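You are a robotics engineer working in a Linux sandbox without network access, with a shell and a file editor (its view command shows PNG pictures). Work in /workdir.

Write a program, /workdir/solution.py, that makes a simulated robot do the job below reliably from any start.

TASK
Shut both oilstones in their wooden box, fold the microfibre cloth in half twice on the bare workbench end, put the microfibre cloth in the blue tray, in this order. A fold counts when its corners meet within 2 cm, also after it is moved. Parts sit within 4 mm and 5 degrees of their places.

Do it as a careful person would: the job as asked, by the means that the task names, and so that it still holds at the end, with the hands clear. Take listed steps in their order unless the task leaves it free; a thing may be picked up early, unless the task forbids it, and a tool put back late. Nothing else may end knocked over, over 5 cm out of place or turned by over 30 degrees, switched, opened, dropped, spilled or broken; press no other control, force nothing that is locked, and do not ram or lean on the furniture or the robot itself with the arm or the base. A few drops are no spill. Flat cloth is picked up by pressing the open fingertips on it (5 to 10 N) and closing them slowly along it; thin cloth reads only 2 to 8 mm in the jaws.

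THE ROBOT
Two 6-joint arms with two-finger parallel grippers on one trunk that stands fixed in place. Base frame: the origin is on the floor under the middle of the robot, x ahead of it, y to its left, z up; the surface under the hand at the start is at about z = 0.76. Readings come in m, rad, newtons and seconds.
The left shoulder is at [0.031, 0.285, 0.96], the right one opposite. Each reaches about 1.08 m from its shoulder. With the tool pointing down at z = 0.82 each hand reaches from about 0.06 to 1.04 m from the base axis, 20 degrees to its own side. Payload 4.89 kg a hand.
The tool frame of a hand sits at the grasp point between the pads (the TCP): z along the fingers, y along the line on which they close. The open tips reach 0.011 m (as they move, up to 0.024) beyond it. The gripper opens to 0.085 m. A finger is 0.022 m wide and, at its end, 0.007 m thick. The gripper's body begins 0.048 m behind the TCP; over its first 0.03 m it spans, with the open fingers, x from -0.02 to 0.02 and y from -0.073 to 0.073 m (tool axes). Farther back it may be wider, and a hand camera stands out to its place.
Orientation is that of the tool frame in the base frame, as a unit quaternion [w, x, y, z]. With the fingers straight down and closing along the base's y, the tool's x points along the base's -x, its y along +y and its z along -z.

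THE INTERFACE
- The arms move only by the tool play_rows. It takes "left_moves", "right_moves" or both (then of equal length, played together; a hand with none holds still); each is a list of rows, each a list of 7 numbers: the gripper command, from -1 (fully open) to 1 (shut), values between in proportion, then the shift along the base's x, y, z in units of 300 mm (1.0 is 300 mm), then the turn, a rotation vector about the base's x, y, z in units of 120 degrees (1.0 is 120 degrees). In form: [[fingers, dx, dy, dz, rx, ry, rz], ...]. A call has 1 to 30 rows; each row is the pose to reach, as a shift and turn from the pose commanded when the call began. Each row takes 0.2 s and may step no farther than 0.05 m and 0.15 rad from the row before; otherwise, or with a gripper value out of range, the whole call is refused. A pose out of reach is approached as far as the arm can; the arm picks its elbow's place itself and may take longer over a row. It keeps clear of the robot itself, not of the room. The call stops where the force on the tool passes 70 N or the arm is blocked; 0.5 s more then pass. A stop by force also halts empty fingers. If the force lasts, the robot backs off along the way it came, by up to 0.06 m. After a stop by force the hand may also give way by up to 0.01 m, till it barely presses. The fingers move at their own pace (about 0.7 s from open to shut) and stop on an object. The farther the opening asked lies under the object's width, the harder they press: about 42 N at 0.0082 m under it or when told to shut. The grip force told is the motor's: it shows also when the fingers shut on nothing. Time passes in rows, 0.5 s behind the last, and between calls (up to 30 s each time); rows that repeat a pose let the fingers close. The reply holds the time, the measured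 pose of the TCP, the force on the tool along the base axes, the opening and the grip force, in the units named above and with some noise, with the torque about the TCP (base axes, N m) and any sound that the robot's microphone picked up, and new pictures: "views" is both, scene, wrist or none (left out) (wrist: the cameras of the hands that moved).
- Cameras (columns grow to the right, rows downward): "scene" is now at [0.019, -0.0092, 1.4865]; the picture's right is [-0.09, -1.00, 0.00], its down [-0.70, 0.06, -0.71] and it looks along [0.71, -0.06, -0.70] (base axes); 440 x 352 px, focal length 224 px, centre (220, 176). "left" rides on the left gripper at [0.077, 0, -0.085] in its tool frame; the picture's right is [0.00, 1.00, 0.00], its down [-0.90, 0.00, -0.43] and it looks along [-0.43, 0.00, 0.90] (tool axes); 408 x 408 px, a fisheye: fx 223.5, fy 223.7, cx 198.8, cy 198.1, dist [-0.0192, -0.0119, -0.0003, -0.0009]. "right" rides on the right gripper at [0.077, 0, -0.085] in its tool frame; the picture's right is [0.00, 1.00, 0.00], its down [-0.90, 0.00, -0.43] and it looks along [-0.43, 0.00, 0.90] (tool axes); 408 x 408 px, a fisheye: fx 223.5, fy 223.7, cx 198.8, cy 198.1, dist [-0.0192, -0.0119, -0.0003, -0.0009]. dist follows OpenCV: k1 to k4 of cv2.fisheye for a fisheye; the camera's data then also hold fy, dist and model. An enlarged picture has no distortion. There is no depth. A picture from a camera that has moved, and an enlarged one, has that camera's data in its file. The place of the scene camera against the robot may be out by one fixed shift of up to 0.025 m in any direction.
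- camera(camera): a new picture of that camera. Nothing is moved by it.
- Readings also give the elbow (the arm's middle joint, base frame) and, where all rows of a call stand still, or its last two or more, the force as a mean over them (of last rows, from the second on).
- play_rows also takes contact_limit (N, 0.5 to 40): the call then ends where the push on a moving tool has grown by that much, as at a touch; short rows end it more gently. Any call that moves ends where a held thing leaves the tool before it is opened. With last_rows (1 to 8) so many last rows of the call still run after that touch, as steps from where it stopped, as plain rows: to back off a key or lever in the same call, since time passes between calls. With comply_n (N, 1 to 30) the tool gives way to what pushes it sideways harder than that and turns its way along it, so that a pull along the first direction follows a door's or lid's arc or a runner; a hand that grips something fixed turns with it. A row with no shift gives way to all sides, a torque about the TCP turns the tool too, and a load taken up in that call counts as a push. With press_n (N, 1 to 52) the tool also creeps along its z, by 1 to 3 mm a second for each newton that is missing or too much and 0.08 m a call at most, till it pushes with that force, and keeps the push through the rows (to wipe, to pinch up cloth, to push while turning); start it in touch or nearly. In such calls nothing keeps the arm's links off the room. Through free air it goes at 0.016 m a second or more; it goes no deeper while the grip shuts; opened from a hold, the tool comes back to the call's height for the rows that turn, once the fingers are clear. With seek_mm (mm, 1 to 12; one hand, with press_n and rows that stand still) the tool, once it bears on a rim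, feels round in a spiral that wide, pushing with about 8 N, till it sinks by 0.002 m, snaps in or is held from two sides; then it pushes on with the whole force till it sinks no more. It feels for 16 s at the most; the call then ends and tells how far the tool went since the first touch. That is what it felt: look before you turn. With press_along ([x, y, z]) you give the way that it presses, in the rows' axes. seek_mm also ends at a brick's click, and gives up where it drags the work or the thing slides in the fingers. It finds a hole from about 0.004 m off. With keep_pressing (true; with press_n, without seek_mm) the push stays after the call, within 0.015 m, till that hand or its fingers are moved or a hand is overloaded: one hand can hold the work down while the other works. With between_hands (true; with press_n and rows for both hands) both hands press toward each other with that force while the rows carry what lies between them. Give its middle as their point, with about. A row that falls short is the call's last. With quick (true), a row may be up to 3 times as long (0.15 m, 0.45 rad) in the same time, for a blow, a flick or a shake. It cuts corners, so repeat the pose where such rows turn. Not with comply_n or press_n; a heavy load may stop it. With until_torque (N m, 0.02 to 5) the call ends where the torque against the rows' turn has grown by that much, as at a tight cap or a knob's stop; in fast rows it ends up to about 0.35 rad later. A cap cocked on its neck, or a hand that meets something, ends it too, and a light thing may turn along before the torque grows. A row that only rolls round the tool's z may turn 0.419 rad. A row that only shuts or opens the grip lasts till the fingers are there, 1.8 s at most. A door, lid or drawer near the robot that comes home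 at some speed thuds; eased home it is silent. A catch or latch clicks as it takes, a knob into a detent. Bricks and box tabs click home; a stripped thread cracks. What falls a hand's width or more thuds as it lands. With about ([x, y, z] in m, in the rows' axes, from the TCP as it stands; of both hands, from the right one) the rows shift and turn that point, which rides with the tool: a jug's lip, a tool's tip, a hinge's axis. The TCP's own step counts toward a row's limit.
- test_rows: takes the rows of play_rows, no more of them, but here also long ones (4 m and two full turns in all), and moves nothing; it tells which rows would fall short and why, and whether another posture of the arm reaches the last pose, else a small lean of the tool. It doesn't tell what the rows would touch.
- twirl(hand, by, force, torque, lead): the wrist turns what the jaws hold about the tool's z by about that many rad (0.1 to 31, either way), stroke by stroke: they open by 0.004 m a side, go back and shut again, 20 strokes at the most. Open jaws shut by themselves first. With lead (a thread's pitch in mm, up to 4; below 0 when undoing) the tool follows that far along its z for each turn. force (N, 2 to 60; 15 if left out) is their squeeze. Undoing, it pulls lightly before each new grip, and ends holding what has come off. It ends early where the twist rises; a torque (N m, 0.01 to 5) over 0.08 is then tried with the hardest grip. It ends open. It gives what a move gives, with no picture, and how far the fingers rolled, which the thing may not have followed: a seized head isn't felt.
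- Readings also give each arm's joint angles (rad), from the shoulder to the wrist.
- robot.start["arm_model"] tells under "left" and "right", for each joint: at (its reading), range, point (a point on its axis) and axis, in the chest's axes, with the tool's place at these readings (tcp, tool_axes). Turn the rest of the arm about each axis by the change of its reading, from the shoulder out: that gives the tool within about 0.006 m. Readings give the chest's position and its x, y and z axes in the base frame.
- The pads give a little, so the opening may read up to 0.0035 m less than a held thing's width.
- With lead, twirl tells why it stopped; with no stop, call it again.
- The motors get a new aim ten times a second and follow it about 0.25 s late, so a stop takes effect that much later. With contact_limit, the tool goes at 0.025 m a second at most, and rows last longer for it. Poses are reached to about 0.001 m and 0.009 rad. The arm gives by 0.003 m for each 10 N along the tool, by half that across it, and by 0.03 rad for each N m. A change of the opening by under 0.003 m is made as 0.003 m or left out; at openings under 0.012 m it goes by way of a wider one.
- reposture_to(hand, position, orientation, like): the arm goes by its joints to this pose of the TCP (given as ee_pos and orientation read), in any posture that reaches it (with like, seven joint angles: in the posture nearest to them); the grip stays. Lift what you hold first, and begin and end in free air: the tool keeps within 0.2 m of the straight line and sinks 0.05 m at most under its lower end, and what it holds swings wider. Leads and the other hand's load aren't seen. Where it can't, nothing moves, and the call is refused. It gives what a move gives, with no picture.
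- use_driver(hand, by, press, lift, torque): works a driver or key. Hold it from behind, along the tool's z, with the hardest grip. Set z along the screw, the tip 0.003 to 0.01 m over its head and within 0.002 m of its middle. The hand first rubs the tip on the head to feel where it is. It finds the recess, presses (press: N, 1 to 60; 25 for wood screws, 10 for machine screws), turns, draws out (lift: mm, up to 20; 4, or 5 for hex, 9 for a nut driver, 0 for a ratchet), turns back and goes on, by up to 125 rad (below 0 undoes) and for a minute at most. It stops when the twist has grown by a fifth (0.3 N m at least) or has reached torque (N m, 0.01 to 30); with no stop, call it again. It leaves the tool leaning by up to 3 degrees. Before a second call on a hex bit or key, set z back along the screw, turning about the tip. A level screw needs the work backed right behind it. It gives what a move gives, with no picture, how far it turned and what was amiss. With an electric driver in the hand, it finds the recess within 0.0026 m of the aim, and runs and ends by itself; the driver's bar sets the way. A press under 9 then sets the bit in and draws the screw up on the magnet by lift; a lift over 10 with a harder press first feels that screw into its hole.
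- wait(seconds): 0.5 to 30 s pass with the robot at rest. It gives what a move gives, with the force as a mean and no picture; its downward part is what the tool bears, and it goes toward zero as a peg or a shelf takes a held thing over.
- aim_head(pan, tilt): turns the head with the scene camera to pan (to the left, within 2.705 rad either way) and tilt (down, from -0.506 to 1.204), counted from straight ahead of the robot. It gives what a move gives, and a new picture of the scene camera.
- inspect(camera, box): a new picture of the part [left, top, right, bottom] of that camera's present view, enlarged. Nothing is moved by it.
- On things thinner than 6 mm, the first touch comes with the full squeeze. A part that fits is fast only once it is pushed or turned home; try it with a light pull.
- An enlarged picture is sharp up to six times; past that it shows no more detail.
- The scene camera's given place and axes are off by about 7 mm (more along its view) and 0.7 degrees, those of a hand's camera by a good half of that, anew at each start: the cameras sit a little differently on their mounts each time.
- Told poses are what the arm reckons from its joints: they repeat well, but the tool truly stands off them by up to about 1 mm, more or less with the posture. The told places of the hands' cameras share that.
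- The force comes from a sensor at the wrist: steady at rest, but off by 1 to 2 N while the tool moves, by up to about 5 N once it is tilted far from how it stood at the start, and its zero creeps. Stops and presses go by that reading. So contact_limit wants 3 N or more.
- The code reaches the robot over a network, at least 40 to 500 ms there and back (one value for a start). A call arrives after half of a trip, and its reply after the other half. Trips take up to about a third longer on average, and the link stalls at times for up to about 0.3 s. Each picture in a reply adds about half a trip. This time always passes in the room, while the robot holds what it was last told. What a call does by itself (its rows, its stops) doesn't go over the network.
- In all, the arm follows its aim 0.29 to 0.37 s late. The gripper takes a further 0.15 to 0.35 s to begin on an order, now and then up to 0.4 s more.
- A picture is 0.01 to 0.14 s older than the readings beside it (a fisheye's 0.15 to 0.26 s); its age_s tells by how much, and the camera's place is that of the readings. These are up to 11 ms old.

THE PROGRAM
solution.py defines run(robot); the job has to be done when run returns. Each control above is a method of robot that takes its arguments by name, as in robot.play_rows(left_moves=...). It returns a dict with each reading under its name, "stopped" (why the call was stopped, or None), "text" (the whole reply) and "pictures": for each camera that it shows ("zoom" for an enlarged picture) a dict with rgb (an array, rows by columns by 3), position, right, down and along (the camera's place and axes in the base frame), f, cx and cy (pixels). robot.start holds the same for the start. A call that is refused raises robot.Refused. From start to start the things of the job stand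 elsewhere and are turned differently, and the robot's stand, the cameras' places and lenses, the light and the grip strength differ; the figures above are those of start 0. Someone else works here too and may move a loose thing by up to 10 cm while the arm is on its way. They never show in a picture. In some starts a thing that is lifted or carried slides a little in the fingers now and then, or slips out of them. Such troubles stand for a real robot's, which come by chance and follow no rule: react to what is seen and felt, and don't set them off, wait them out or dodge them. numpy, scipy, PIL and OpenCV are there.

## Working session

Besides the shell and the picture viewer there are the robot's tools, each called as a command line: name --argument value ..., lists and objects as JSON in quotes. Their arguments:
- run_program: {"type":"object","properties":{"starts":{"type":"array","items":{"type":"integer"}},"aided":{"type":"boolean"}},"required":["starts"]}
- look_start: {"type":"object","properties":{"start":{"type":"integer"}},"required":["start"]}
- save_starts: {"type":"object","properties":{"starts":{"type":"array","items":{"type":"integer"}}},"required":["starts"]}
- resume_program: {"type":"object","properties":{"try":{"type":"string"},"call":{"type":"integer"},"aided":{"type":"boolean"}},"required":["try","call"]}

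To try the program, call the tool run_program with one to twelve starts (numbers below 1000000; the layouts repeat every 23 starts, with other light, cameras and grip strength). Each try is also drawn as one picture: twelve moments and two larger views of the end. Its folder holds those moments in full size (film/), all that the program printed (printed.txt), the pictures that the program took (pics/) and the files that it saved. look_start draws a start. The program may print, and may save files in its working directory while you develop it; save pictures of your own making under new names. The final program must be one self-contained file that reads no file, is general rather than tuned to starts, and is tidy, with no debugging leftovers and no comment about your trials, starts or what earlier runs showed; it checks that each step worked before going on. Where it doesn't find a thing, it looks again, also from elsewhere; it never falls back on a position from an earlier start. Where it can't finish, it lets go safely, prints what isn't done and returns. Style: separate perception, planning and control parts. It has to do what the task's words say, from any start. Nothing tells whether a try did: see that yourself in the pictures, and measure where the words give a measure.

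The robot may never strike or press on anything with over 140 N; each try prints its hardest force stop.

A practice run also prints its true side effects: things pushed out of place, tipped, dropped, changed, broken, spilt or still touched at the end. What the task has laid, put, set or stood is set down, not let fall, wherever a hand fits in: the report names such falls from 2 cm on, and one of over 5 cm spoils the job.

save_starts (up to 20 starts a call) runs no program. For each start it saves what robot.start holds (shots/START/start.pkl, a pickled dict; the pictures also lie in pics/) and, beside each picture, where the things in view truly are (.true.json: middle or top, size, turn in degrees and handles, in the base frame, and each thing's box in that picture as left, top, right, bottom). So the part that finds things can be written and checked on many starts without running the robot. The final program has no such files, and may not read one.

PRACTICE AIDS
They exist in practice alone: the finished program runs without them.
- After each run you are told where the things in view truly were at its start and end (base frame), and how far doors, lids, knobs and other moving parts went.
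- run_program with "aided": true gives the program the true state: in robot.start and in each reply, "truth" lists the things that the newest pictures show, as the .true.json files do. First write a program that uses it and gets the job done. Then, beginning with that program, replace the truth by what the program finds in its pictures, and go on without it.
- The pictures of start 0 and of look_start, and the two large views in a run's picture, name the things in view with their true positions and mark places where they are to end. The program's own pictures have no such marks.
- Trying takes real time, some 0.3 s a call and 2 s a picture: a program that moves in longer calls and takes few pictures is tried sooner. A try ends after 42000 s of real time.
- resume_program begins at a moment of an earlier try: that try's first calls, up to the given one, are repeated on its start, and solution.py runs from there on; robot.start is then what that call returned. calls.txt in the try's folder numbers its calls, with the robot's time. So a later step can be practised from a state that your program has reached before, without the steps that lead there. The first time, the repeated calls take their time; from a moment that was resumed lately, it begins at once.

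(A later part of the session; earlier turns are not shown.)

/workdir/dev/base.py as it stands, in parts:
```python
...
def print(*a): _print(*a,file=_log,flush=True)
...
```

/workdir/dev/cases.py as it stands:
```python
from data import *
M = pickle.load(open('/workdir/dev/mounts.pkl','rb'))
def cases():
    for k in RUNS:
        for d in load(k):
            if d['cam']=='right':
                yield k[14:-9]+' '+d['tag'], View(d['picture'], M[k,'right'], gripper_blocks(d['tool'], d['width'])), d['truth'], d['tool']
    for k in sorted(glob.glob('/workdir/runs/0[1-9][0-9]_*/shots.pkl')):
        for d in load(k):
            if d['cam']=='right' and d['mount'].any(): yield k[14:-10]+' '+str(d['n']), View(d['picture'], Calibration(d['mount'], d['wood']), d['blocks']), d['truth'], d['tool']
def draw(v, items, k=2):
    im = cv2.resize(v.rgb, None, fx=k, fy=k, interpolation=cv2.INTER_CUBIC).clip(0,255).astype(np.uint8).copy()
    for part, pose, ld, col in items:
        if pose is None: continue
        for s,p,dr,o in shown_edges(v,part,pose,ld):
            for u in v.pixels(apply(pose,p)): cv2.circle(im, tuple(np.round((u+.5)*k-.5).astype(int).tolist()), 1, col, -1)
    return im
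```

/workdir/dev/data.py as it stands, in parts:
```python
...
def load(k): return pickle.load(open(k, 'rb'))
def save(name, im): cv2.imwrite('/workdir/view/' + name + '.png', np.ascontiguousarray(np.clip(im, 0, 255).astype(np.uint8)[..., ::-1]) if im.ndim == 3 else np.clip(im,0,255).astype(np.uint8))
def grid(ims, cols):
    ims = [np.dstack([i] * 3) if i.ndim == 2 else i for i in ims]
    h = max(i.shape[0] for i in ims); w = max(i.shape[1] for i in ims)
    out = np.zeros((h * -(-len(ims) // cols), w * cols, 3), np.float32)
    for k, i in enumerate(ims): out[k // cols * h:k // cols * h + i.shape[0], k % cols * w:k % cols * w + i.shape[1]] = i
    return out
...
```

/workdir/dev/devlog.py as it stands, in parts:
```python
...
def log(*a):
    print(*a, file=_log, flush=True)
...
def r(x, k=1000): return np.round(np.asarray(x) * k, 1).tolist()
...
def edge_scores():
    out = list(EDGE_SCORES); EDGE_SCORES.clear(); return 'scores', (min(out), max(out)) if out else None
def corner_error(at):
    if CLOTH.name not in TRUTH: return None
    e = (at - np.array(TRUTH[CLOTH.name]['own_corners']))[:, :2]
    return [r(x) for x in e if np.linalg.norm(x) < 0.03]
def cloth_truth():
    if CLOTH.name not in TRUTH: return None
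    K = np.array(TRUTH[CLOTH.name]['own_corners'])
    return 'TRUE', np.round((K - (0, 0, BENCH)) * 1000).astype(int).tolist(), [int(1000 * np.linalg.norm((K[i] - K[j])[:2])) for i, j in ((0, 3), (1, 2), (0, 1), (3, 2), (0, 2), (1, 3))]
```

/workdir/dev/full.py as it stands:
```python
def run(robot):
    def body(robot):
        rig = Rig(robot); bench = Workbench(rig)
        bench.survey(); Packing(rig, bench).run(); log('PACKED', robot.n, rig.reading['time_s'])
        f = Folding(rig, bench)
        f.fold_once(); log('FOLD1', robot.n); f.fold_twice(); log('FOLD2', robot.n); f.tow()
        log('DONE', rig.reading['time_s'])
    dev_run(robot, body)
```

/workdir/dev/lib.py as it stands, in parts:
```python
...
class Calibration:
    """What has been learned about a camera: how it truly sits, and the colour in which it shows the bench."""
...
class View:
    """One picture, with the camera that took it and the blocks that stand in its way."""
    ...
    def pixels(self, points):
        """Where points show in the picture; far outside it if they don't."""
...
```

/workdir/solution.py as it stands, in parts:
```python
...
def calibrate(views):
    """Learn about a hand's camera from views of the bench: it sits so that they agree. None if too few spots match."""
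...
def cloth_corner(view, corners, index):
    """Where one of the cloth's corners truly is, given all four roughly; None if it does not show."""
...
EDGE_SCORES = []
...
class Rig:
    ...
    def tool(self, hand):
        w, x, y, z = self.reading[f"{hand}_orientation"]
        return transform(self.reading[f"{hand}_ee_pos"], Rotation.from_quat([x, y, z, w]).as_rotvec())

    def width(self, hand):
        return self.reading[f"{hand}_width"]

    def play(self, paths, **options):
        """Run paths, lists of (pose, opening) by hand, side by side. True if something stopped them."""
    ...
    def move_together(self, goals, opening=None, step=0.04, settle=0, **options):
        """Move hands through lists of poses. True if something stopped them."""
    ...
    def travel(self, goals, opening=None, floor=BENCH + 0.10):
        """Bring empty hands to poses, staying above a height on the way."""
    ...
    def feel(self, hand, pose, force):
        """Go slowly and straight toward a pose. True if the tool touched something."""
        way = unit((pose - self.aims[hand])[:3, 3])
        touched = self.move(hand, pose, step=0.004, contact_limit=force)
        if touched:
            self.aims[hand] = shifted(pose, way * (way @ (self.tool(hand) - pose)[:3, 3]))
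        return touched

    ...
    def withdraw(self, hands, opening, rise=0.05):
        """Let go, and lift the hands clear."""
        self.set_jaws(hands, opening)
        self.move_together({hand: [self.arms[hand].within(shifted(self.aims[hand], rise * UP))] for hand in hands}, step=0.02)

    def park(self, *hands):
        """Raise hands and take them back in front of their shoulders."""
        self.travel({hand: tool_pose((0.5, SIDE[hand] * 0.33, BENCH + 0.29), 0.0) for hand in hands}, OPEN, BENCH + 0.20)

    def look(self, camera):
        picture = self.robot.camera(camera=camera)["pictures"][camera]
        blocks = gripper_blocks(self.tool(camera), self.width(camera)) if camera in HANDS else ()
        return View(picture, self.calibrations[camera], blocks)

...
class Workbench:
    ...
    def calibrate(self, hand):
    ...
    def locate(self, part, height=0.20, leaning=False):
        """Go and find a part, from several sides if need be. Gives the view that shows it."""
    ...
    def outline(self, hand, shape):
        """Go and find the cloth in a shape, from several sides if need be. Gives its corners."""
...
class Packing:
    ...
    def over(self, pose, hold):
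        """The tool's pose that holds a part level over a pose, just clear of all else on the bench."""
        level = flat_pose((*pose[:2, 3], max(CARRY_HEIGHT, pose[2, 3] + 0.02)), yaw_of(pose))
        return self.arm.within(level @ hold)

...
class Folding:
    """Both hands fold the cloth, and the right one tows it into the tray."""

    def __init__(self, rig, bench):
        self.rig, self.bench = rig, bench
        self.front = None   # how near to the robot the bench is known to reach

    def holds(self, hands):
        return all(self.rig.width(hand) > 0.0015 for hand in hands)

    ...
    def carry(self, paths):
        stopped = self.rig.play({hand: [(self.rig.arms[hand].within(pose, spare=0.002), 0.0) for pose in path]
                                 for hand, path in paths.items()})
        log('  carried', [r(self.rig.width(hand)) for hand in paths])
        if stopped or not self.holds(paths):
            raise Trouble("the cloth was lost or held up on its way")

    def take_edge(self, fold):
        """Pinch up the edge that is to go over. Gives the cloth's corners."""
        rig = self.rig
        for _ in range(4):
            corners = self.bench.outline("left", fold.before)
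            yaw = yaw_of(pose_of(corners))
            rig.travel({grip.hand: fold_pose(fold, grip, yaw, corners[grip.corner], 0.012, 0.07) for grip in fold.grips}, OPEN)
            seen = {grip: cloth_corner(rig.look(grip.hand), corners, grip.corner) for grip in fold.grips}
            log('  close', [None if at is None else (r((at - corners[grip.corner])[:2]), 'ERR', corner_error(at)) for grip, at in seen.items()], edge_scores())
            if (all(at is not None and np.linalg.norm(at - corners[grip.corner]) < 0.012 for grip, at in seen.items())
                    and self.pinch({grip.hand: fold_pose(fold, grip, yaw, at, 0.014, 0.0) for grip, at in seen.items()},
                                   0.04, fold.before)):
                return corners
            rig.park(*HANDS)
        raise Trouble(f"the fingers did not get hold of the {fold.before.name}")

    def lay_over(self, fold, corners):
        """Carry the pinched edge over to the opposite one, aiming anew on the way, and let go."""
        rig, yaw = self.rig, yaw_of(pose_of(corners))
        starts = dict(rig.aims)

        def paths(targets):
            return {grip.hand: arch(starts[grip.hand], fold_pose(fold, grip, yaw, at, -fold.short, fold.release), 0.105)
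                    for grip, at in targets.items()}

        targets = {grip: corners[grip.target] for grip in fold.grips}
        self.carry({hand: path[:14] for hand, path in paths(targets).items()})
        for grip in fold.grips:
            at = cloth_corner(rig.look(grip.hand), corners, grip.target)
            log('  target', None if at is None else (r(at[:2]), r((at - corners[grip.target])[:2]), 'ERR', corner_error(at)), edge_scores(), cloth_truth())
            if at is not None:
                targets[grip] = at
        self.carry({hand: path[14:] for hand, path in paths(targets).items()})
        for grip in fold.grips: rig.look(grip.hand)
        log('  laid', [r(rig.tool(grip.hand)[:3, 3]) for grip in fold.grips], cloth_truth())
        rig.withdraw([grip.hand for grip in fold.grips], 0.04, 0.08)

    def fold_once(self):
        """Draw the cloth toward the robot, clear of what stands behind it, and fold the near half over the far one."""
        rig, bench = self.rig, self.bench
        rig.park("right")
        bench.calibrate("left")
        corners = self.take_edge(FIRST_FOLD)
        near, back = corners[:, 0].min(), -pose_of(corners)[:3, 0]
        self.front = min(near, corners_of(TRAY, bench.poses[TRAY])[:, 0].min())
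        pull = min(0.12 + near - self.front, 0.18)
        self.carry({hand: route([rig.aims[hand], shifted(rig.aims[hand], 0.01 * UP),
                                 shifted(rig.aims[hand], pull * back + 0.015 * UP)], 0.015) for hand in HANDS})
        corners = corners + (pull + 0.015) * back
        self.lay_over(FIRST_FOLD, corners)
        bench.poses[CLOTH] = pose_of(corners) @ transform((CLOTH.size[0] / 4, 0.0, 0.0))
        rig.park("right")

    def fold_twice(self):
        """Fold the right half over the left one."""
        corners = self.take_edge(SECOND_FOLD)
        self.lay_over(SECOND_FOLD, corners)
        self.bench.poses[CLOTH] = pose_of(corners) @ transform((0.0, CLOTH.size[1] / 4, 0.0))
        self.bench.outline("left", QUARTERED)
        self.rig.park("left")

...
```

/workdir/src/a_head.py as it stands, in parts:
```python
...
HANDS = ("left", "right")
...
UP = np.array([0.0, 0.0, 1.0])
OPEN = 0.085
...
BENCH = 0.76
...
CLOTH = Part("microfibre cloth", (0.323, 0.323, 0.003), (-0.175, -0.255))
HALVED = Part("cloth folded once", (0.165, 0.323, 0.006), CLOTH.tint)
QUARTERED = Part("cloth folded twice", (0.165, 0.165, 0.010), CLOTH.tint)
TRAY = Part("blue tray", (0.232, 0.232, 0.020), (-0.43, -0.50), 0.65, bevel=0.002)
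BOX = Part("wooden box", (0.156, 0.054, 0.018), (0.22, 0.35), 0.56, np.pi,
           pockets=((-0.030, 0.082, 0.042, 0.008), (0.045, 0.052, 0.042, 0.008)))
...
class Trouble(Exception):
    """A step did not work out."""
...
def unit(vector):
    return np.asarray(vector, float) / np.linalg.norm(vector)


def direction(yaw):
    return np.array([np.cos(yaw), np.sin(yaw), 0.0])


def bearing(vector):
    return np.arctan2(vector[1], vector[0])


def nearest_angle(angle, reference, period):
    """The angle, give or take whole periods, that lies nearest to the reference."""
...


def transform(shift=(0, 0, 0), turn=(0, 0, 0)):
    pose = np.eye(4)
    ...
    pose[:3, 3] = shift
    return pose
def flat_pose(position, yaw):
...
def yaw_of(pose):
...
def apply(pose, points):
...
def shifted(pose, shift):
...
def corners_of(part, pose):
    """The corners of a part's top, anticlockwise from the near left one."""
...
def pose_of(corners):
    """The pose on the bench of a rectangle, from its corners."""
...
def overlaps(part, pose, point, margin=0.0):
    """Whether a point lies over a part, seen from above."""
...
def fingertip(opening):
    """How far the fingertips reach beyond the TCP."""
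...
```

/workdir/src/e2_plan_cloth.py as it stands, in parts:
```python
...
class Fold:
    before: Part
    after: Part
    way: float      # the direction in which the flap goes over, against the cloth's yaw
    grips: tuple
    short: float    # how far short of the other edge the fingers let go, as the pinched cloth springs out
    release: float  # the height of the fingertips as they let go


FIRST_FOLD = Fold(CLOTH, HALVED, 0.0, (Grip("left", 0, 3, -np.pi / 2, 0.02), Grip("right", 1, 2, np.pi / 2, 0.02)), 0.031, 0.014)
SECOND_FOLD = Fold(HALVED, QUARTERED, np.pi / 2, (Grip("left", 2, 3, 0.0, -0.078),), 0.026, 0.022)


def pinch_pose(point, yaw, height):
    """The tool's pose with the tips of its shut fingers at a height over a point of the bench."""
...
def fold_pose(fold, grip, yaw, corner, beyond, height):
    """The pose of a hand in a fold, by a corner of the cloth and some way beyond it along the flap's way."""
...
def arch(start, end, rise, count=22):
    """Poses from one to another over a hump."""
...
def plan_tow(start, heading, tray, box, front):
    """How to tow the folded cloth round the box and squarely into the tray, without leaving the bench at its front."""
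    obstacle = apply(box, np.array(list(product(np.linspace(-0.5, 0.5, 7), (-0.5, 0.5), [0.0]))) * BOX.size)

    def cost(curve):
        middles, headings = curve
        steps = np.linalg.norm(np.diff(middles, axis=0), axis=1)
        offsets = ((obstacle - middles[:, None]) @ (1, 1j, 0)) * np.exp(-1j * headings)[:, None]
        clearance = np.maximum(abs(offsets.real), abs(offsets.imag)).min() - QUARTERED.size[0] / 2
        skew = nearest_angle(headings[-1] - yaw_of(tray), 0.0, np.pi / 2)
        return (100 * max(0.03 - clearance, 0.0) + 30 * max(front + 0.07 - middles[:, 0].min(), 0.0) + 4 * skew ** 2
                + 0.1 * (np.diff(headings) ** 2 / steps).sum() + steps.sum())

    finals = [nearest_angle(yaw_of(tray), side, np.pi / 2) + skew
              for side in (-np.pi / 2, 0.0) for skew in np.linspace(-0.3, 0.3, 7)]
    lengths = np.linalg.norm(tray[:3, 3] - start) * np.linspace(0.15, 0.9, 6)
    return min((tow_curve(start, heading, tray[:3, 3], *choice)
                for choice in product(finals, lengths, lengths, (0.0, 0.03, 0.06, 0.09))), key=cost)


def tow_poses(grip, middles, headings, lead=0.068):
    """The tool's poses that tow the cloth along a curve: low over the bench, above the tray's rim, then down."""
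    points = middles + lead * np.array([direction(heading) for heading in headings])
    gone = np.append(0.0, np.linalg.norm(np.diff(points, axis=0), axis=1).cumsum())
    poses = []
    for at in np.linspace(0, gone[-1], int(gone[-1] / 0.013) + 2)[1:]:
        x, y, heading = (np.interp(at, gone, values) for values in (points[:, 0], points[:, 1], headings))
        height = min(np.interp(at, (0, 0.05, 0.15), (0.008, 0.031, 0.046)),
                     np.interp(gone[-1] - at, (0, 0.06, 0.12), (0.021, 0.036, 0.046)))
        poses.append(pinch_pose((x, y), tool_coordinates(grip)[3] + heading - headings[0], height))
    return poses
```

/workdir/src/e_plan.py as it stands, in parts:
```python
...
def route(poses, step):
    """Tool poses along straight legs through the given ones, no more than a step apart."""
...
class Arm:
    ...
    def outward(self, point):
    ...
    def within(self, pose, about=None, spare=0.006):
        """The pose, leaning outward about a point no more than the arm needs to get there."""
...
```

```bash
cd /workdir; for s in 14 1; do echo "== $s"; grep -E "down|check|TROUBLE" runs/018_start$s/log.txt | cut -c1-130; sed -n '/PACKED/,$p' runs/018_start$s/log.txt | grep -v '^\[' | cut -c1-330; done
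```

```text
== 14
  down 5 0.7 [0.0, 0.0]
  down 12 0.4 [0.0, 0.0]
check long oilstone 0.7 0.73 [0.6, 0.1, 0.0] -0.1 TRUE ([-0.4, -1.3, 0.0], 0.0, 0)
  down 5 8.4 [0.0, 0.0]
  down 5 1.4 [-1.2, -0.2]
  down 12 1.2 [-1.2, -0.2]
check short oilstone 0.75 0.69 [-0.2, -0.1, 0.0] 0.1 TRUE ([-0.7, -0.4, 0.0], 0.0, 0)
  down 5 -1.2 [0.0, 0.0]
  down 12 -1.1 [0.0, 0.0]
check wooden lid 0.8 0.8 [0.0, -0.0, 0.0] -0.0 TRUE ([2.0, -0.2, -0.5], 0.0, 0)
PACKED 67 121.7
cal left [-2.1, 0.6, 5.2, -4.7, -10.6, 7.8] [0.23 0.23]
outline microfibre cloth ([[594.4, 291.4], [609.4, -33.8], [935.1, -25.9], [921.3, 299.3]], 'sides', [325.5, 325.8, 325.4, 327.1]) ('scores', (0.64, 0.78)) ('TRUE', [[597, 290, 3], [612, -34, 4], [935, -25, 3], [920, 298, 5]], [323, 323, 324, 323, 462, 452])
  close [([-0.5, -0.2], 'ERR', [[-3.2, 1.2]]), ([0.4, 1.1], 'ERR', [[-2.3, 1.3]])] ('scores', (0.79, 0.84))
  touch left 3.5
  touch right 3.6
  pinched [7.5, 4.7] [[1.4, 0.2, 3.0], [1.0, 0.3, 3.3]]
  carried [4.0, 4.7]
  carried [4.0, 4.7]
  target ([780.3, 297.3], [-6.1, 2.7], 'ERR', [[1.3, 2.3]]) ('scores', (0.78, 0.8)) ('TRUE', [[656, 289, 114], [672, -32, 112], [798, -27, 3], [779, 295, 5]], [123, 126, 321, 322, 346, 344])
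  target ([799.9, -27.5], [-0.2, 2.9], 'ERR', [[1.9, -0.5]]) ('scores', (0.77, 0.83)) ('TRUE', [[656, 289, 114], [671, -32, 112], [798, -27, 3], [779, 295, 5]], [123, 127, 321, 322, 346, 344])
  carried [4.0, 4.7]
  laid [[750.3, 276.4, 797.7], [768.1, -9.0, 797.8]] ('TRUE', [[748, 294, 18], [767, -28, 16], [801, -27, 3], [779, 295, 5]], [31, 34, 322, 322, 325, 323])
FOLD1 97
outline cloth folded once ([[621.6, 287.3], [638.7, -45.0], [800.9, -30.3], [782.0, 297.8]], 'sides', [332.8, 162.9, 328.6, 160.8]) ('scores', (0.68, 0.78)) ('TRUE', [[781, 295, 16], [797, -27, 15], [801, -27, 3], [779, 295, 4]], [2, 4, 322, 322, 322, 322])
  close [([5.1, 3.4], 'ERR', [[9.0, 0.1], [5.0, 0.1]])] ('scores', (0.77, 0.87))
  touch left 5.9
  pinched [6.5] [[0.6, 0.4, 4.9]]
  carried [6.5]
  target ([790.7, 283.6], [8.6, -14.2], 'ERR', [[7.7, 4.6], [9.7, 3.6]]) ('scores', (0.39, 0.78)) ('TRUE', [[783, 279, 16], [771, 133, 113], [762, 124, 97], [781, 280, 4]], [2, 12, 146, 157, 156, 147])
  carried [6.5]
  laid [[714.5, 252.2, 805.6]] ('TRUE', [[783, 283, 14], [773, 230, 45], [765, 215, 32], [780, 284, 4]], [3, 17, 53, 70, 70, 54])
outline cloth folded twice ([[623.5, 291.7], [630.6, 118.9], [810.2, 129.5], [791.4, 301.0]], 'sides', [172.9, 179.9, 172.6, 168.1]) ('scores', (0.71, 0.82)) ('TRUE', [[784, 283, 9], [781, 299, 12], [786, 289, 23], [780, 283, 3]], [4, 11, 16, 8, 6, 16])
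FOLD2 114
spot blue tray 0.9 0.0 [911.0, -361.7, 760.0] 3.0 0.0 moved 0.1 ERR ([1.0, -0.7, 0.0], -0.0, 0) 
spot wooden box 0.81 0.0 [925.2, -153.8, 760.0] 6.9 0.0 moved 0.3 ERR ([1.2, 1.2, 0.0], -0.1, 0) 
outline cloth folded twice ([[623.8, 294.0], [632.0, 121.1], [812.9, 129.8], [793.6, 303.3]], 'sides', [173.1, 181.1, 174.6, 170.0]) ('scores', (0.66, 0.79)) ('TRUE', [[784, 283, 9], [781, 299, 12], [786, 289, 23], [780, 283, 3]], [4, 11, 16, 8, 6, 16])
  touch right 13.1
  pinched [10.7] [[0.9, 1.0, 11.6]]
  carried [9.5]
  towed ('TRUE', [[865, -289, 13], [851, -288, 17], [864, -283, 26], [861, -296, 7]], [8, 13, 14, 13, 6, 12])
outline cloth folded twice ([[825.7, -278.8], [820.8, -453.6], [999.9, -456.8], [1003.9, -279.5]], 'sides', [174.9, 179.2, 177.4, 178.2]) ('scores', (0.77, 0.91)) ('TRUE', [[843, -293, 13], [829, -293, 17], [842, -287, 26], [839, -301, 7]], [8, 14, 14, 14, 6, 12])
in tray [[-80.9, 87.3], [-94.9, -87.1], [83.8, -99.6], [97.0, 77.3]]
DONE 260.3
== 1
  down 5 8.0 [0.0, 0.0]
  down 5 -0.1 [-0.6, -1.0]
  down 12 -0.2 [-0.6, -1.0]
check long oilstone 0.72 0.65 [0.1, -0.2, 0.0] -0.3 TRUE ([0.0, -1.1, 0.0], 0.0, 0)
  down 5 7.6 [0.0, 0.0]
  down 5 -0.2 [-0.6, -1.0]
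  down 12 -0.3 [-0.6, -1.0]
check short oilstone 0.79 0.92 [0.1, -0.2, 0.0] 0.7 TRUE ([0.5, -1.1, 0.0], 0.0, 0)
  down 5 2.2 [0.0, 0.0]
  down 12 1.5 [0.0, 0.0]
check wooden lid 0.79 0.78 [0.0, -0.0, 0.0] -0.0 TRUE ([1.4, -0.3, 2.5], 0.0, 2)
PACKED 69 133.7
cal left [-3.1, 1.7, 3.2, -3.4, 3.3, -6.8] [0.12 0.2 ]
outline microfibre cloth ([[600.9, 246.3], [570.2, -78.6], [891.2, -126.0], [926.2, 205.9]], 'sides', [326.4, 324.6, 333.7, 327.7]) ('scores', (0.63, 0.76)) ('TRUE', [[606, 246, 3], [571, -76, 4], [887, -116, 7], [926, 204, 5]], [322, 318, 323, 322, 458, 452])
  close [([2.4, 0.3], 'ERR', [[-2.7, 0.6]]), ([-0.9, 3.2], 'ERR', [[-1.7, 0.6]])] ('scores', (0.74, 0.84))
  touch left 3.7
  touch right 2.5
  pinched [4.5, 4.8] [[1.8, 0.2, 3.4], [0.7, 0.3, 2.3]]
  carried [4.5, 4.8]
  carried [4.5, 4.8]
  target ([768.0, 227.9], [-1.7, 3.6], 'ERR', [[4.0, -0.1]]) ('scores', (0.75, 0.77)) ('TRUE', [[642, 238, 113], [605, -85, 118], [733, -94, 3], [764, 228, 6]], [122, 128, 325, 323, 344, 351])
  target ([736.3, -94.8], [1.6, 12.8], 'ERR', [[3.3, -0.8]]) ('scores', (0.72, 0.8)) ('TRUE', [[642, 238, 113], [605, -85, 118], [733, -94, 3], [764, 228, 6]], [122, 128, 325, 323, 344, 351])
  carried [4.5, 4.8]
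  laid [[735.2, 212.1, 797.5], [707.9, -71.2, 798.0]] ('TRUE', [[736, 230, 17], [701, -89, 23], [738, -94, 3], [764, 228, 5]], [28, 37, 320, 323, 324, 323])
FOLD1 99
outline cloth folded once ([[607.0, 240.8], [578.8, -92.4], [746.5, -98.5], [771.7, 228.3]], 'sides', [334.4, 167.8, 327.8, 165.2]) ('scores', (0.65, 0.74)) ('TRUE', [[768, 227, 16], [740, -94, 9], [738, -94, 3], [764, 228, 4]], [4, 2, 322, 323, 322, 322])
  close [([1.7, 3.0], 'ERR', [[8.2, -1.5], [10.2, -1.5]])] ('scores', (0.75, 0.88))
  touch left 6.6
  pinched [6.4] [[0.5, 0.4, 6.2]]
  carried [5.9]
  target ([777.6, 213.1], [5.9, -15.2], 'ERR', [[9.6, 1.1], [13.6, 0.1]]) ('scores', (0.34, 0.76)) ('TRUE', [[768, 212, 16], [744, 76, 116], [738, 76, 110], [764, 213, 4]], [4, 6, 138, 139, 139, 138])
  carried [5.9]
  laid [[697.7, 192.6, 806.2]] ('TRUE', [[770, 215, 15], [756, 176, 50], [748, 170, 44], [764, 216, 4]], [6, 9, 41, 48, 50, 40])
outline cloth folded twice ([[609.9, 237.4], [598.0, 70.6], [771.7, 51.3], [773.4, 229.0]], 'sides', [167.3, 174.8, 177.7, 163.8]) ('scores', (0.68, 0.77)) ('TRUE', [[770, 215, 12], [769, 227, 18], [766, 210, 24], [764, 216, 3]], [6, 17, 12, 6, 6, 12])
FOLD2 116
spot blue tray 0.85 0.0 [667.8, -382.2, 760.0] 2.1 0.0 moved 0.2 ERR ([0.8, -2.2, 0.0], 0.1, 0) 
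spot wooden box 0.84 0.0 [862.7, -159.0, 760.0] -31.9 0.0 moved 1.7 ERR ([0.7, -2.0, 0.0], 0.1, 0) 
outline cloth folded twice ([[610.3, 239.1], [598.5, 71.3], [771.1, 52.2], [774.5, 227.8]], 'sides', [168.2, 173.6, 175.7, 164.6]) ('scores', (0.68, 0.81)) ('TRUE', [[770, 215, 12], [769, 227, 18], [766, 210, 24], [764, 216, 3]], [6, 17, 12, 6, 6, 12])
  touch right 11.4
  pinched [10.4] [[0.5, 1.1, 10.4]]
  carried [10.1]
  towed ('TRUE', [[736, -318, 16], [734, -310, 23], [738, -328, 28], [729, -317, 7]], [7, 18, 8, 14, 10, 8])
outline cloth folded twice ([[742.5, -298.6], [571.8, -309.8], [586.7, -485.0], [758.9, -476.3]], 'sides', [171.1, 175.9, 172.4, 178.4]) ('scores', (0.72, 0.9)) ('TRUE', [[735, -311, 16], [733, -302, 23], [737, -320, 28], [727, -310, 7]], [8, 18, 9, 14, 9, 10])
in tray [[-80.8, 77.7], [-75.8, -93.3], [99.9, -84.7], [97.3, 87.7]]
DONE 277.9
```

View /workdir/runs/018_start14/film.png

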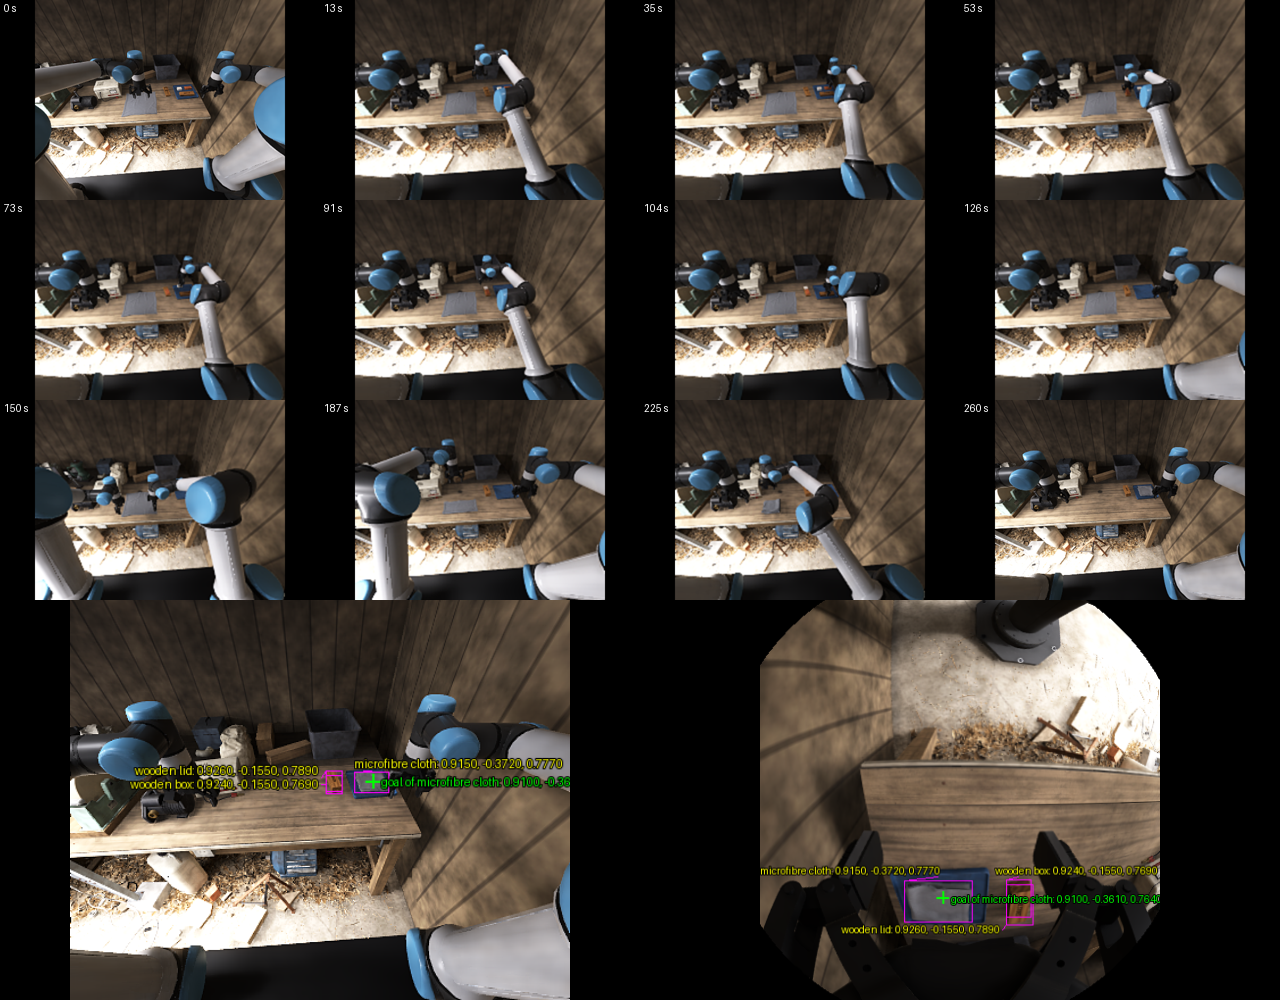

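```bash
cd /workdir/dev && python - <<'EOF'
from cases import *
S=[d for d in load('/workdir/runs/018_start1/shots.pkl') if d['n']>78]
print([(d['n'],d['cam']) for d in S])
ims=[]
for d in S:
    v=View(d['picture'],Calibration(d['mount'],d['wood']),d['blocks']); im=v.rgb.astype(np.uint8).copy()
    for k,u in enumerate(v.pixels(np.array(d['truth']['microfibre cloth']['own_corners']))):
        if abs(u).max()<2000: cv2.circle(im,tuple(np.round(u).astype(int).tolist()),2,[(255,0,0),(0,255,0),(255,255,0),(0,255,255)][k],-1)
    cv2.putText(im,f"{d['n']} {d['cam']}",(5,15),0,.5,(255,0,0),1); ims.append(im)
save('out',grid([i for i,d in zip(ims,S) if d['n'] not in (118,120)][:20],5))
EOF
```

```text
[(80, 'left'), (82, 'left'), (83, 'right'), (86, 'left'), (88, 'right'), (92, 'left'), (93, 'right'), (95, 'left'), (96, 'right'), (101, 'left'), (103, 'left'), (106, 'left'), (109, 'left'), (111, 'left'), (115, 'left'), (118, 'right'), (120, 'right'), (122, 'right'), (124, 'right'), (127, 'right'), (131, 'right'), (135, 'right')]
```

View /workdir/view/out.png

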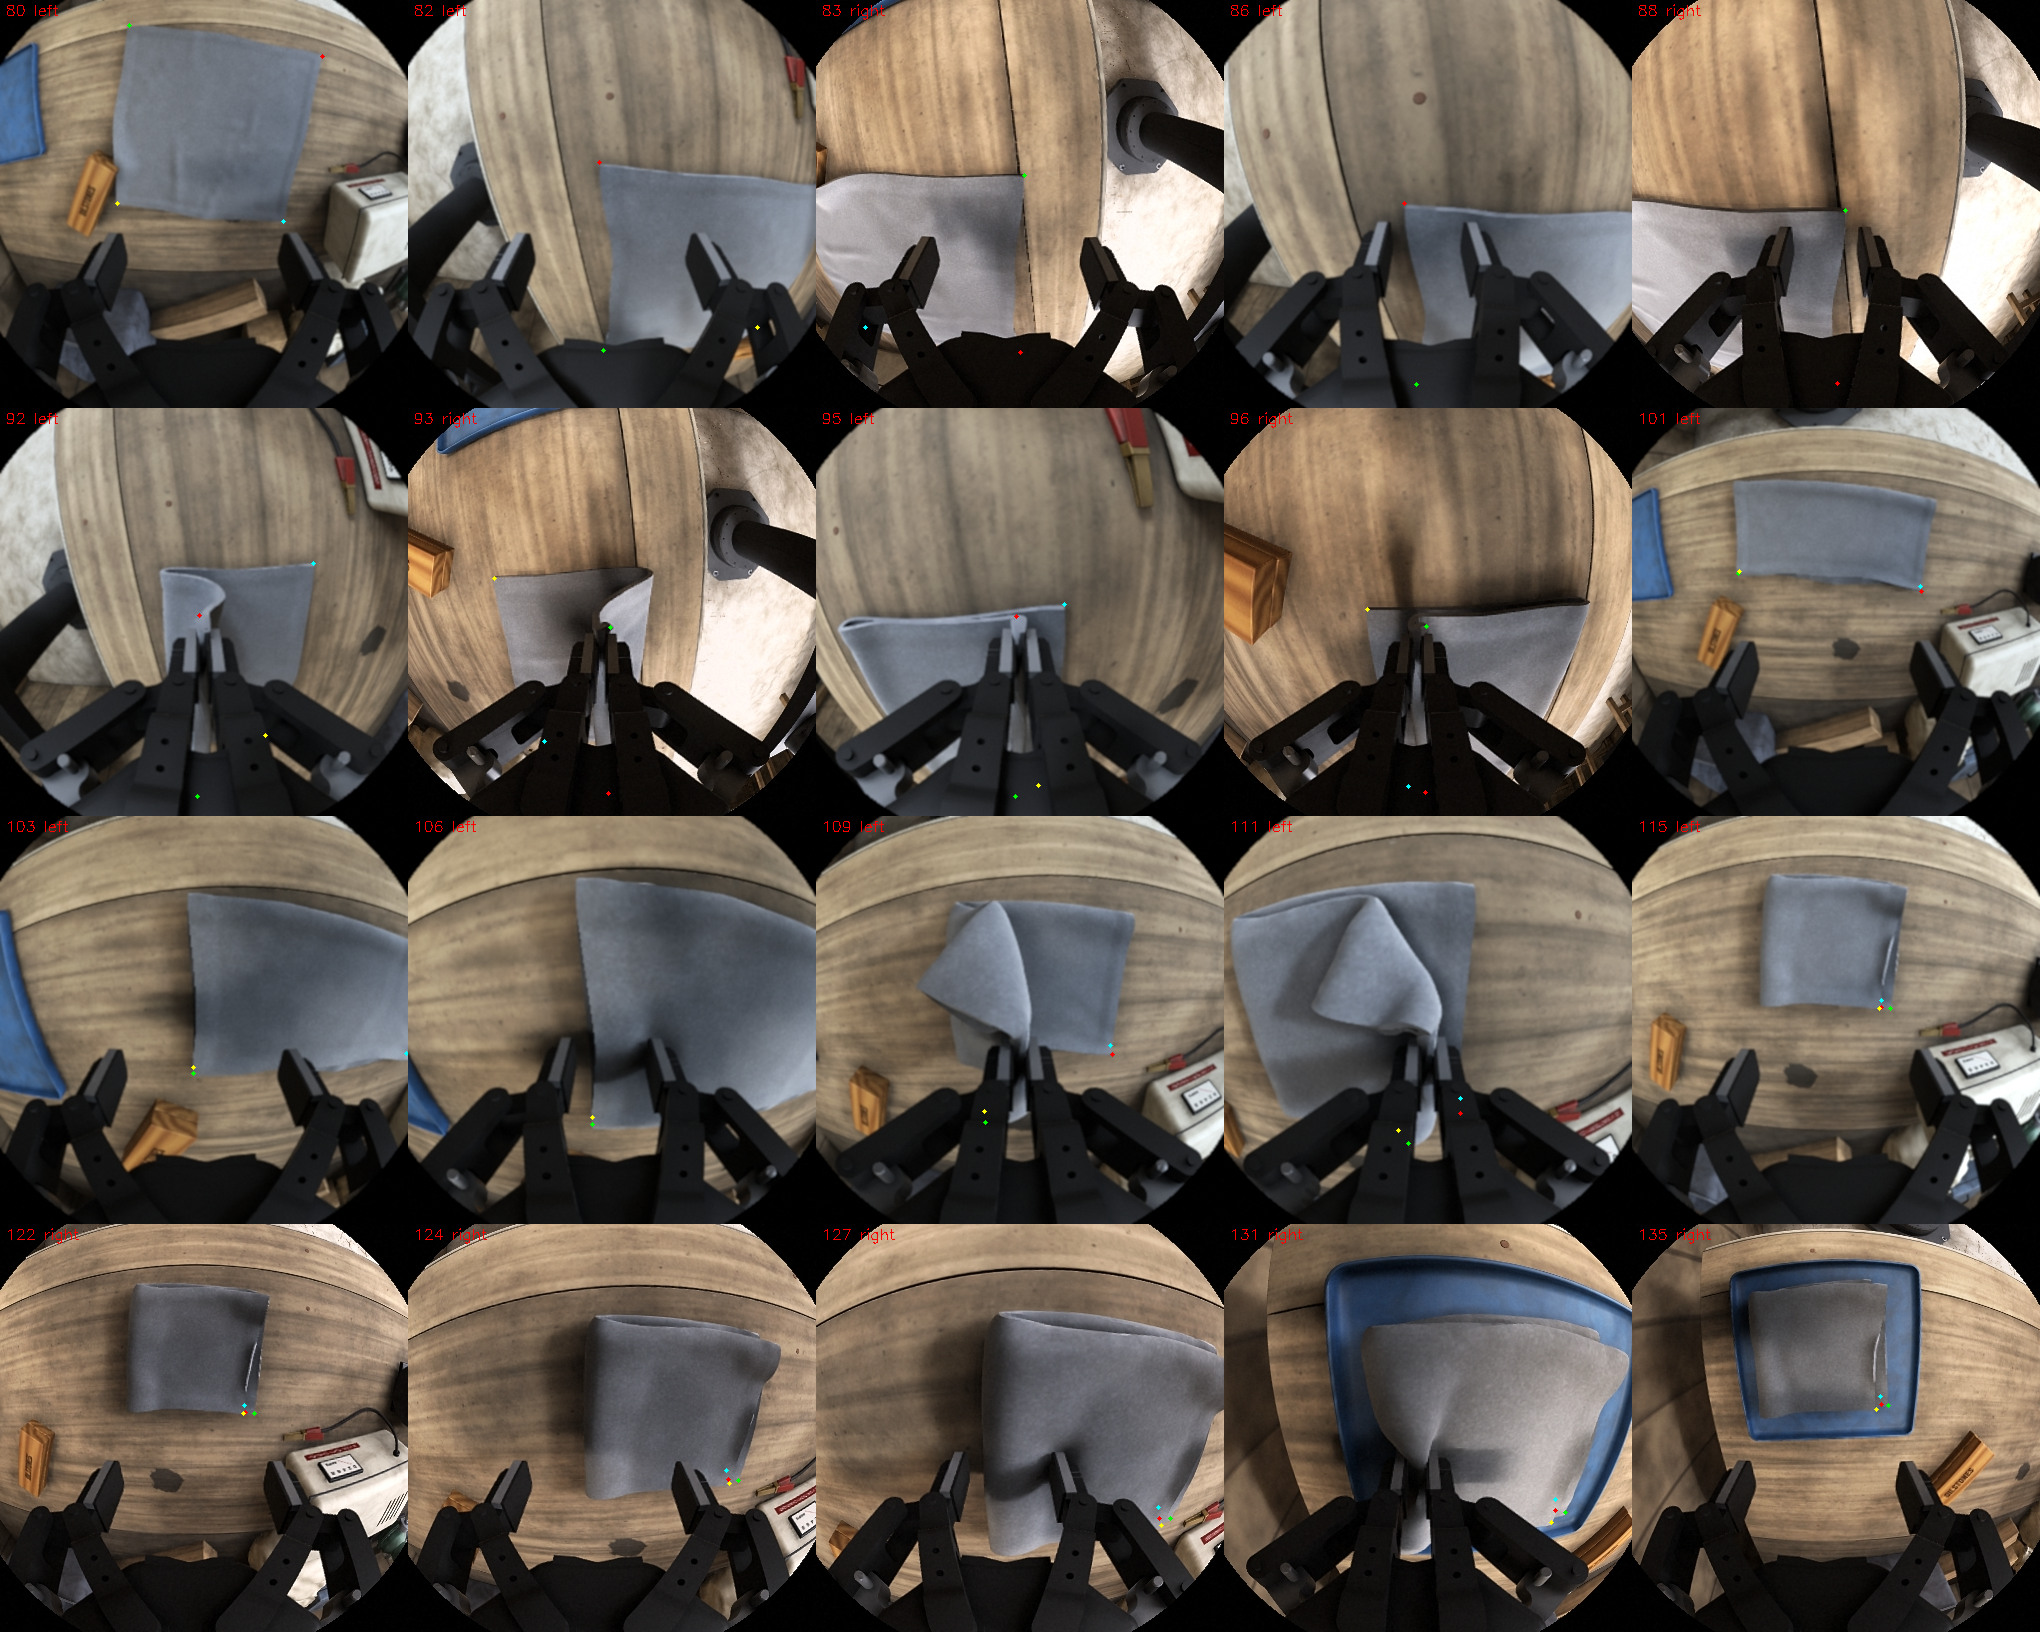

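```bash
cd /workdir && mv src/e_plan.py src/e1_plan.py && python - <<'EOF'
p='src/a_head.py'; s=open(p).read()
s=s.replace('(0.165, 0.323, 0.006)','(0.162, 0.326, 0.011)').replace('(0.165, 0.165, 0.010)','(0.166, 0.166, 0.018)')
open(p,'w').write(s)

p='src/e2_plan_cloth.py'; s=open(p).read()
s=s.replace('''    short: float    # how far short of the other edge the fingers let go, as the pinched cloth springs out
    release: float  # the height of the fingertips as they let go
''','''    short: float    # how far short of the other edge the fingers let go, as the pinched cloth springs out
    aside: float    # how far to the left the flap is laid, as it will have the shorter way round the next crease
    release: float  # the height of the fingertips as they let go
''')
s=s.replace('''0.02)), 0.031, 0.014)''','''0.02)),
                  short=0.031, aside=0.006, release=0.014)''').replace('''-0.078),), 0.026, 0.022)''','''-0.078),),
                   short=0.028, aside=0.0, release=0.022)''')
s=s.replace('''    obstacle = apply(''','''    distance = np.linalg.norm(tray[:3, 3] - start)
    if distance < 0.15:
        return np.linspace(start, tray[:3, 3]), np.full(50, heading)
    obstacle = apply(''')
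s=s.replace("for side in (-np.pi / 2, 0.0) for skew","for side in (heading, heading + np.pi / 2) for skew")
s=s.replace("lengths = np.linalg.norm(tray[:3, 3] - start) * np.linspace","lengths = distance * np.linspace")
s=s.replace('''    poses = []
    for at in''','''    poses, first = [], grip[2, 3] - fingertip(0.0) - BENCH
    for at in''').replace("(0.008, 0.031, 0.046)","(first, max(first, 0.031), 0.046)")
open(p,'w').write(s)
EOF
cat > src/h_cloth.py <<'EOF'
class Folding:
    """Both hands fold the cloth, and the right one tows it into the tray."""

    def __init__(self, rig, bench):
        self.rig, self.bench = rig, bench
        self.front = np.inf     # how near to the robot the bench is known to reach

    def holds(self, hands):
        return all(self.rig.width(hand) > 0.0015 for hand in hands)

    def sight(self, hand, corners, index, within):
        """Where a hand's camera shows a corner of the cloth, if that is near where it should be; else None."""
        corner = cloth_corner(self.rig.look(hand), corners, index)
        log('  sight', hand, index, None if corner is None else (r(corner[:2]), r((corner - corners[index])[:2]), 'ERR', corner_error(corner)), edge_scores())
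        return corner if corner is not None and np.linalg.norm(corner - corners[index]) < within else None

    def pinch(self, spots, corners, opening):
        """Set open fingers down astride an edge of the cloth and pinch it up. True if all hands hold it.

        The spots give each hand's pose, and a corner by which it can tell that the cloth is still there."""
        rig, hands = self.rig, list(spots)
        rig.move_together({hand: [shifted(pose, (corners[0, 2] - BENCH + 0.013) * UP)] for hand, (pose, _) in spots.items()},
                          opening, settle=1)
        for hand, (pose, _) in spots.items():
            rig.feel(hand, shifted(pose, -0.007 * UP), 3.5)
            log('  touch', hand, r(rig.tool(hand)[2, 3] - fingertip(opening) - BENCH))
        if all(self.sight(hand, corners, index, 0.02) is not None for hand, (_, index) in spots.items()):
            rig.pinch(hands)
            log('  pinched', [r(rig.width(hand)) for hand in hands])
            if self.holds(hands):
                return True
        rig.withdraw(hands, opening)
        return False

    def carry(self, paths):
        stopped = self.rig.play({hand: [(self.rig.arms[hand].within(pose, spare=0.002), 0.0) for pose in path]
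                                 for hand, path in paths.items()})
        log('  carried', [r(self.rig.width(hand)) for hand in paths])
        if stopped or not self.holds(paths):
            raise Trouble("the cloth was lost or held up on its way")

    def take_edge(self, fold):
        """Pinch up the edge that is to go over. Gives the cloth's corners."""
        rig = self.rig
        for _ in range(4):
            corners = self.bench.outline("left", fold.before)
            yaw = yaw_of(pose_of(corners))
            rig.travel({grip.hand: fold_pose(fold, grip, yaw, corners[grip.corner], 0.012, 0.07) for grip in fold.grips}, OPEN)
            seen = {grip: self.sight(grip.hand, corners, grip.corner, 0.015) for grip in fold.grips}
            if all(at is not None for at in seen.values()) and self.pinch(
                    {grip.hand: (fold_pose(fold, grip, yaw, at, 0.014, 0.0), grip.corner) for grip, at in seen.items()},
                    corners, 0.04):
                return corners
            rig.park(*HANDS)
        raise Trouble(f"the fingers did not get hold of the {fold.before.name}")

    def lay_over(self, fold, corners):
        """Carry the pinched edge over to the opposite one, aiming anew on the way, and let go."""
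        rig, yaw = self.rig, yaw_of(pose_of(corners))
        starts, aside = dict(rig.aims), fold.aside * direction(yaw + fold.way + np.pi / 2)

        def paths(targets):
            return {grip.hand: arch(starts[grip.hand], fold_pose(fold, grip, yaw, at + aside, -fold.short, fold.release), 0.105)
                    for grip, at in targets.items()}

        targets = {grip: corners[grip.target] for grip in fold.grips}
        self.carry({hand: path[:14] for hand, path in paths(targets).items()})
        for grip in fold.grips:
            at = self.sight(grip.hand, corners, grip.target, 0.03)
            if at is not None:
                targets[grip] = at
        log('  mid', cloth_truth())
        self.carry({hand: path[14:] for hand, path in paths(targets).items()})
        rig.withdraw([grip.hand for grip in fold.grips], 0.04, 0.08)

    def fold_once(self):
        """Draw the cloth toward the robot, clear of what stands behind it, and fold the near half over the far one."""
        rig, bench = self.rig, self.bench
        rig.park("right")
        bench.calibrate("left")
        corners = self.take_edge(FIRST_FOLD)
        near, back = corners[:, 0].min(), -pose_of(corners)[:3, 0]
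        self.front = min(near, corners_of(TRAY, bench.poses[TRAY])[:, 0].min())
        pull = min(0.12 + near - self.front, 0.18)
        self.carry({hand: route([rig.aims[hand], shifted(rig.aims[hand], 0.01 * UP),
                                 shifted(rig.aims[hand], pull * back + 0.015 * UP)], 0.015) for hand in HANDS})
        corners = corners + (pull + 0.018) * back
        self.lay_over(FIRST_FOLD, corners)
        bench.poses[CLOTH] = pose_of(corners) @ transform((CLOTH.size[0] / 4, 0.0, 0.0))
        rig.park("right")

    def fold_twice(self):
        """Fold the right half over the left one."""
        corners = self.take_edge(SECOND_FOLD)
        corners = corners - 0.014 * pose_of(corners)[:3, 1]
        self.lay_over(SECOND_FOLD, corners)
        self.bench.poses[CLOTH] = pose_of(corners) @ transform((0.0, CLOTH.size[1] / 4, 0.0))
        self.bench.outline("left", QUARTERED)
        self.rig.park("left")

    def put_away(self):
        """Bring the folded cloth into the tray."""
        bench = self.bench
        bench.locate(BOX)
        for _ in range(5):
            bench.locate(TRAY, 0.28)
            corners = bench.outline("right", QUARTERED)
            log('in tray', r(apply(np.linalg.inv(bench.poses[TRAY]), corners)[:, :2]))
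            if all(overlaps(TRAY, bench.poses[TRAY], corner) for corner in corners):
                return
            self.tow(corners)
        raise Trouble("the cloth does not come to lie in the tray")

    def tow(self, corners):
        """Pinch the folded cloth by the edge that faces the tray, and draw it along the bench and over the rim."""
        rig, bench, arm = self.rig, self.bench, self.rig.arms["right"]
        cloth = pose_of(corners)
        heading = nearest_angle(yaw_of(cloth), bearing((bench.poses[TRAY] - cloth)[:3, 3]), np.pi / 2)
        edge = np.argsort(corners @ direction(heading))[2:]
        point = corners[edge].mean(0) - 0.016 * direction(heading)
        yaw = nearest_angle(heading + np.pi / 2, arm.outward(point), np.pi)
        grip = arm.within(pinch_pose(point, yaw, 0.0), spare=0.002)
        rig.travel({"right": arm.within(shifted(grip, 0.07 * UP))}, OPEN)
        if self.pinch({"right": (grip, min(edge, key=lambda index: corners[index] @ direction(yaw)))}, corners, 0.05):
            middles, headings = plan_tow(cloth[:3, 3], heading, bench.poses[TRAY], bench.poses[BOX], self.front)
            self.carry({"right": tow_poses(rig.aims["right"], middles, headings)})
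            rig.withdraw(["right"], 0.05, 0.08)
            bench.poses[CLOTH] = flat_pose(middles[-1], headings[-1])


EOF
python - <<'EOF'
p='/workdir/dev/full.py'; s=open(p).read()
s=s.replace("f.tow()","f.put_away(); rig.park(*HANDS)"); open(p,'w').write(s)
EOF
cat > dev/t_touch.py <<'EOF'
from cases import *
for k in sorted(glob.glob('/workdir/runs/018*/shots.pkl')):
    for d in load(k):
        if d['n']<78: continue
        z=d['tool'][2,3]
        if z>.82: continue
        v=View(d['picture'],Calibration(d['mount'],d['wood']),d['blocks']); K=np.array(d['truth'][CLOTH.name]['own_corners'])
        if np.linalg.norm(K[0]-K[3])>.3 :
            i=0 if d['cam']=='left' else 1
            lib.EDGE_SCORES.clear(); c=cloth_corner(v,K,i); print(k[-20:-10],d['n'],None if c is None else r(c-K[i]),lib.EDGE_SCORES)
        elif np.linalg.norm(K[0]-K[3])<.02 and np.linalg.norm(K[0]-K[1])>.3:
            ey=unit(K[0]-K[1]); ex=np.cross(ey,UP); C=np.array([K[0]-.16*ex,K[1]-.16*ex,K[1],K[0]]); C[:,2]=BENCH+.011
            lib.EDGE_SCORES.clear(); c=cloth_corner(v,C,2); print(k[-20:-10],d['n'],'half',None if c is None else r(c-C[2]),lib.EDGE_SCORES)
EOF
cd dev && python t_touch.py; cd ..; cat src/*.py dev/devlog.py dev/full.py > solution.py; python -c "import solution"; rm -f log.txt
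```

```text
018_start1 86 [-2.6, 1.3, -0.0] [0.8, 0.76, 0.83, 0.78]
018_start1 88 [-2.8, -0.6, -0.0] [0.82, 0.76, 0.82, 0.77]
018_start1 106 half [2.9, -1.2, 0.0] [0.37, 0.86, 0.38, 0.86]
18_start14 84 [-3.0, 1.9, -0.0] [0.8, 0.79, 0.83, 0.79]
18_start14 86 [-2.7, -0.1, 0.0] [0.81, 0.78, 0.82, 0.79]
18_start14 104 half [7.5, 0.3, 0.0] [0.39, 0.85, 0.4, 0.85]
```

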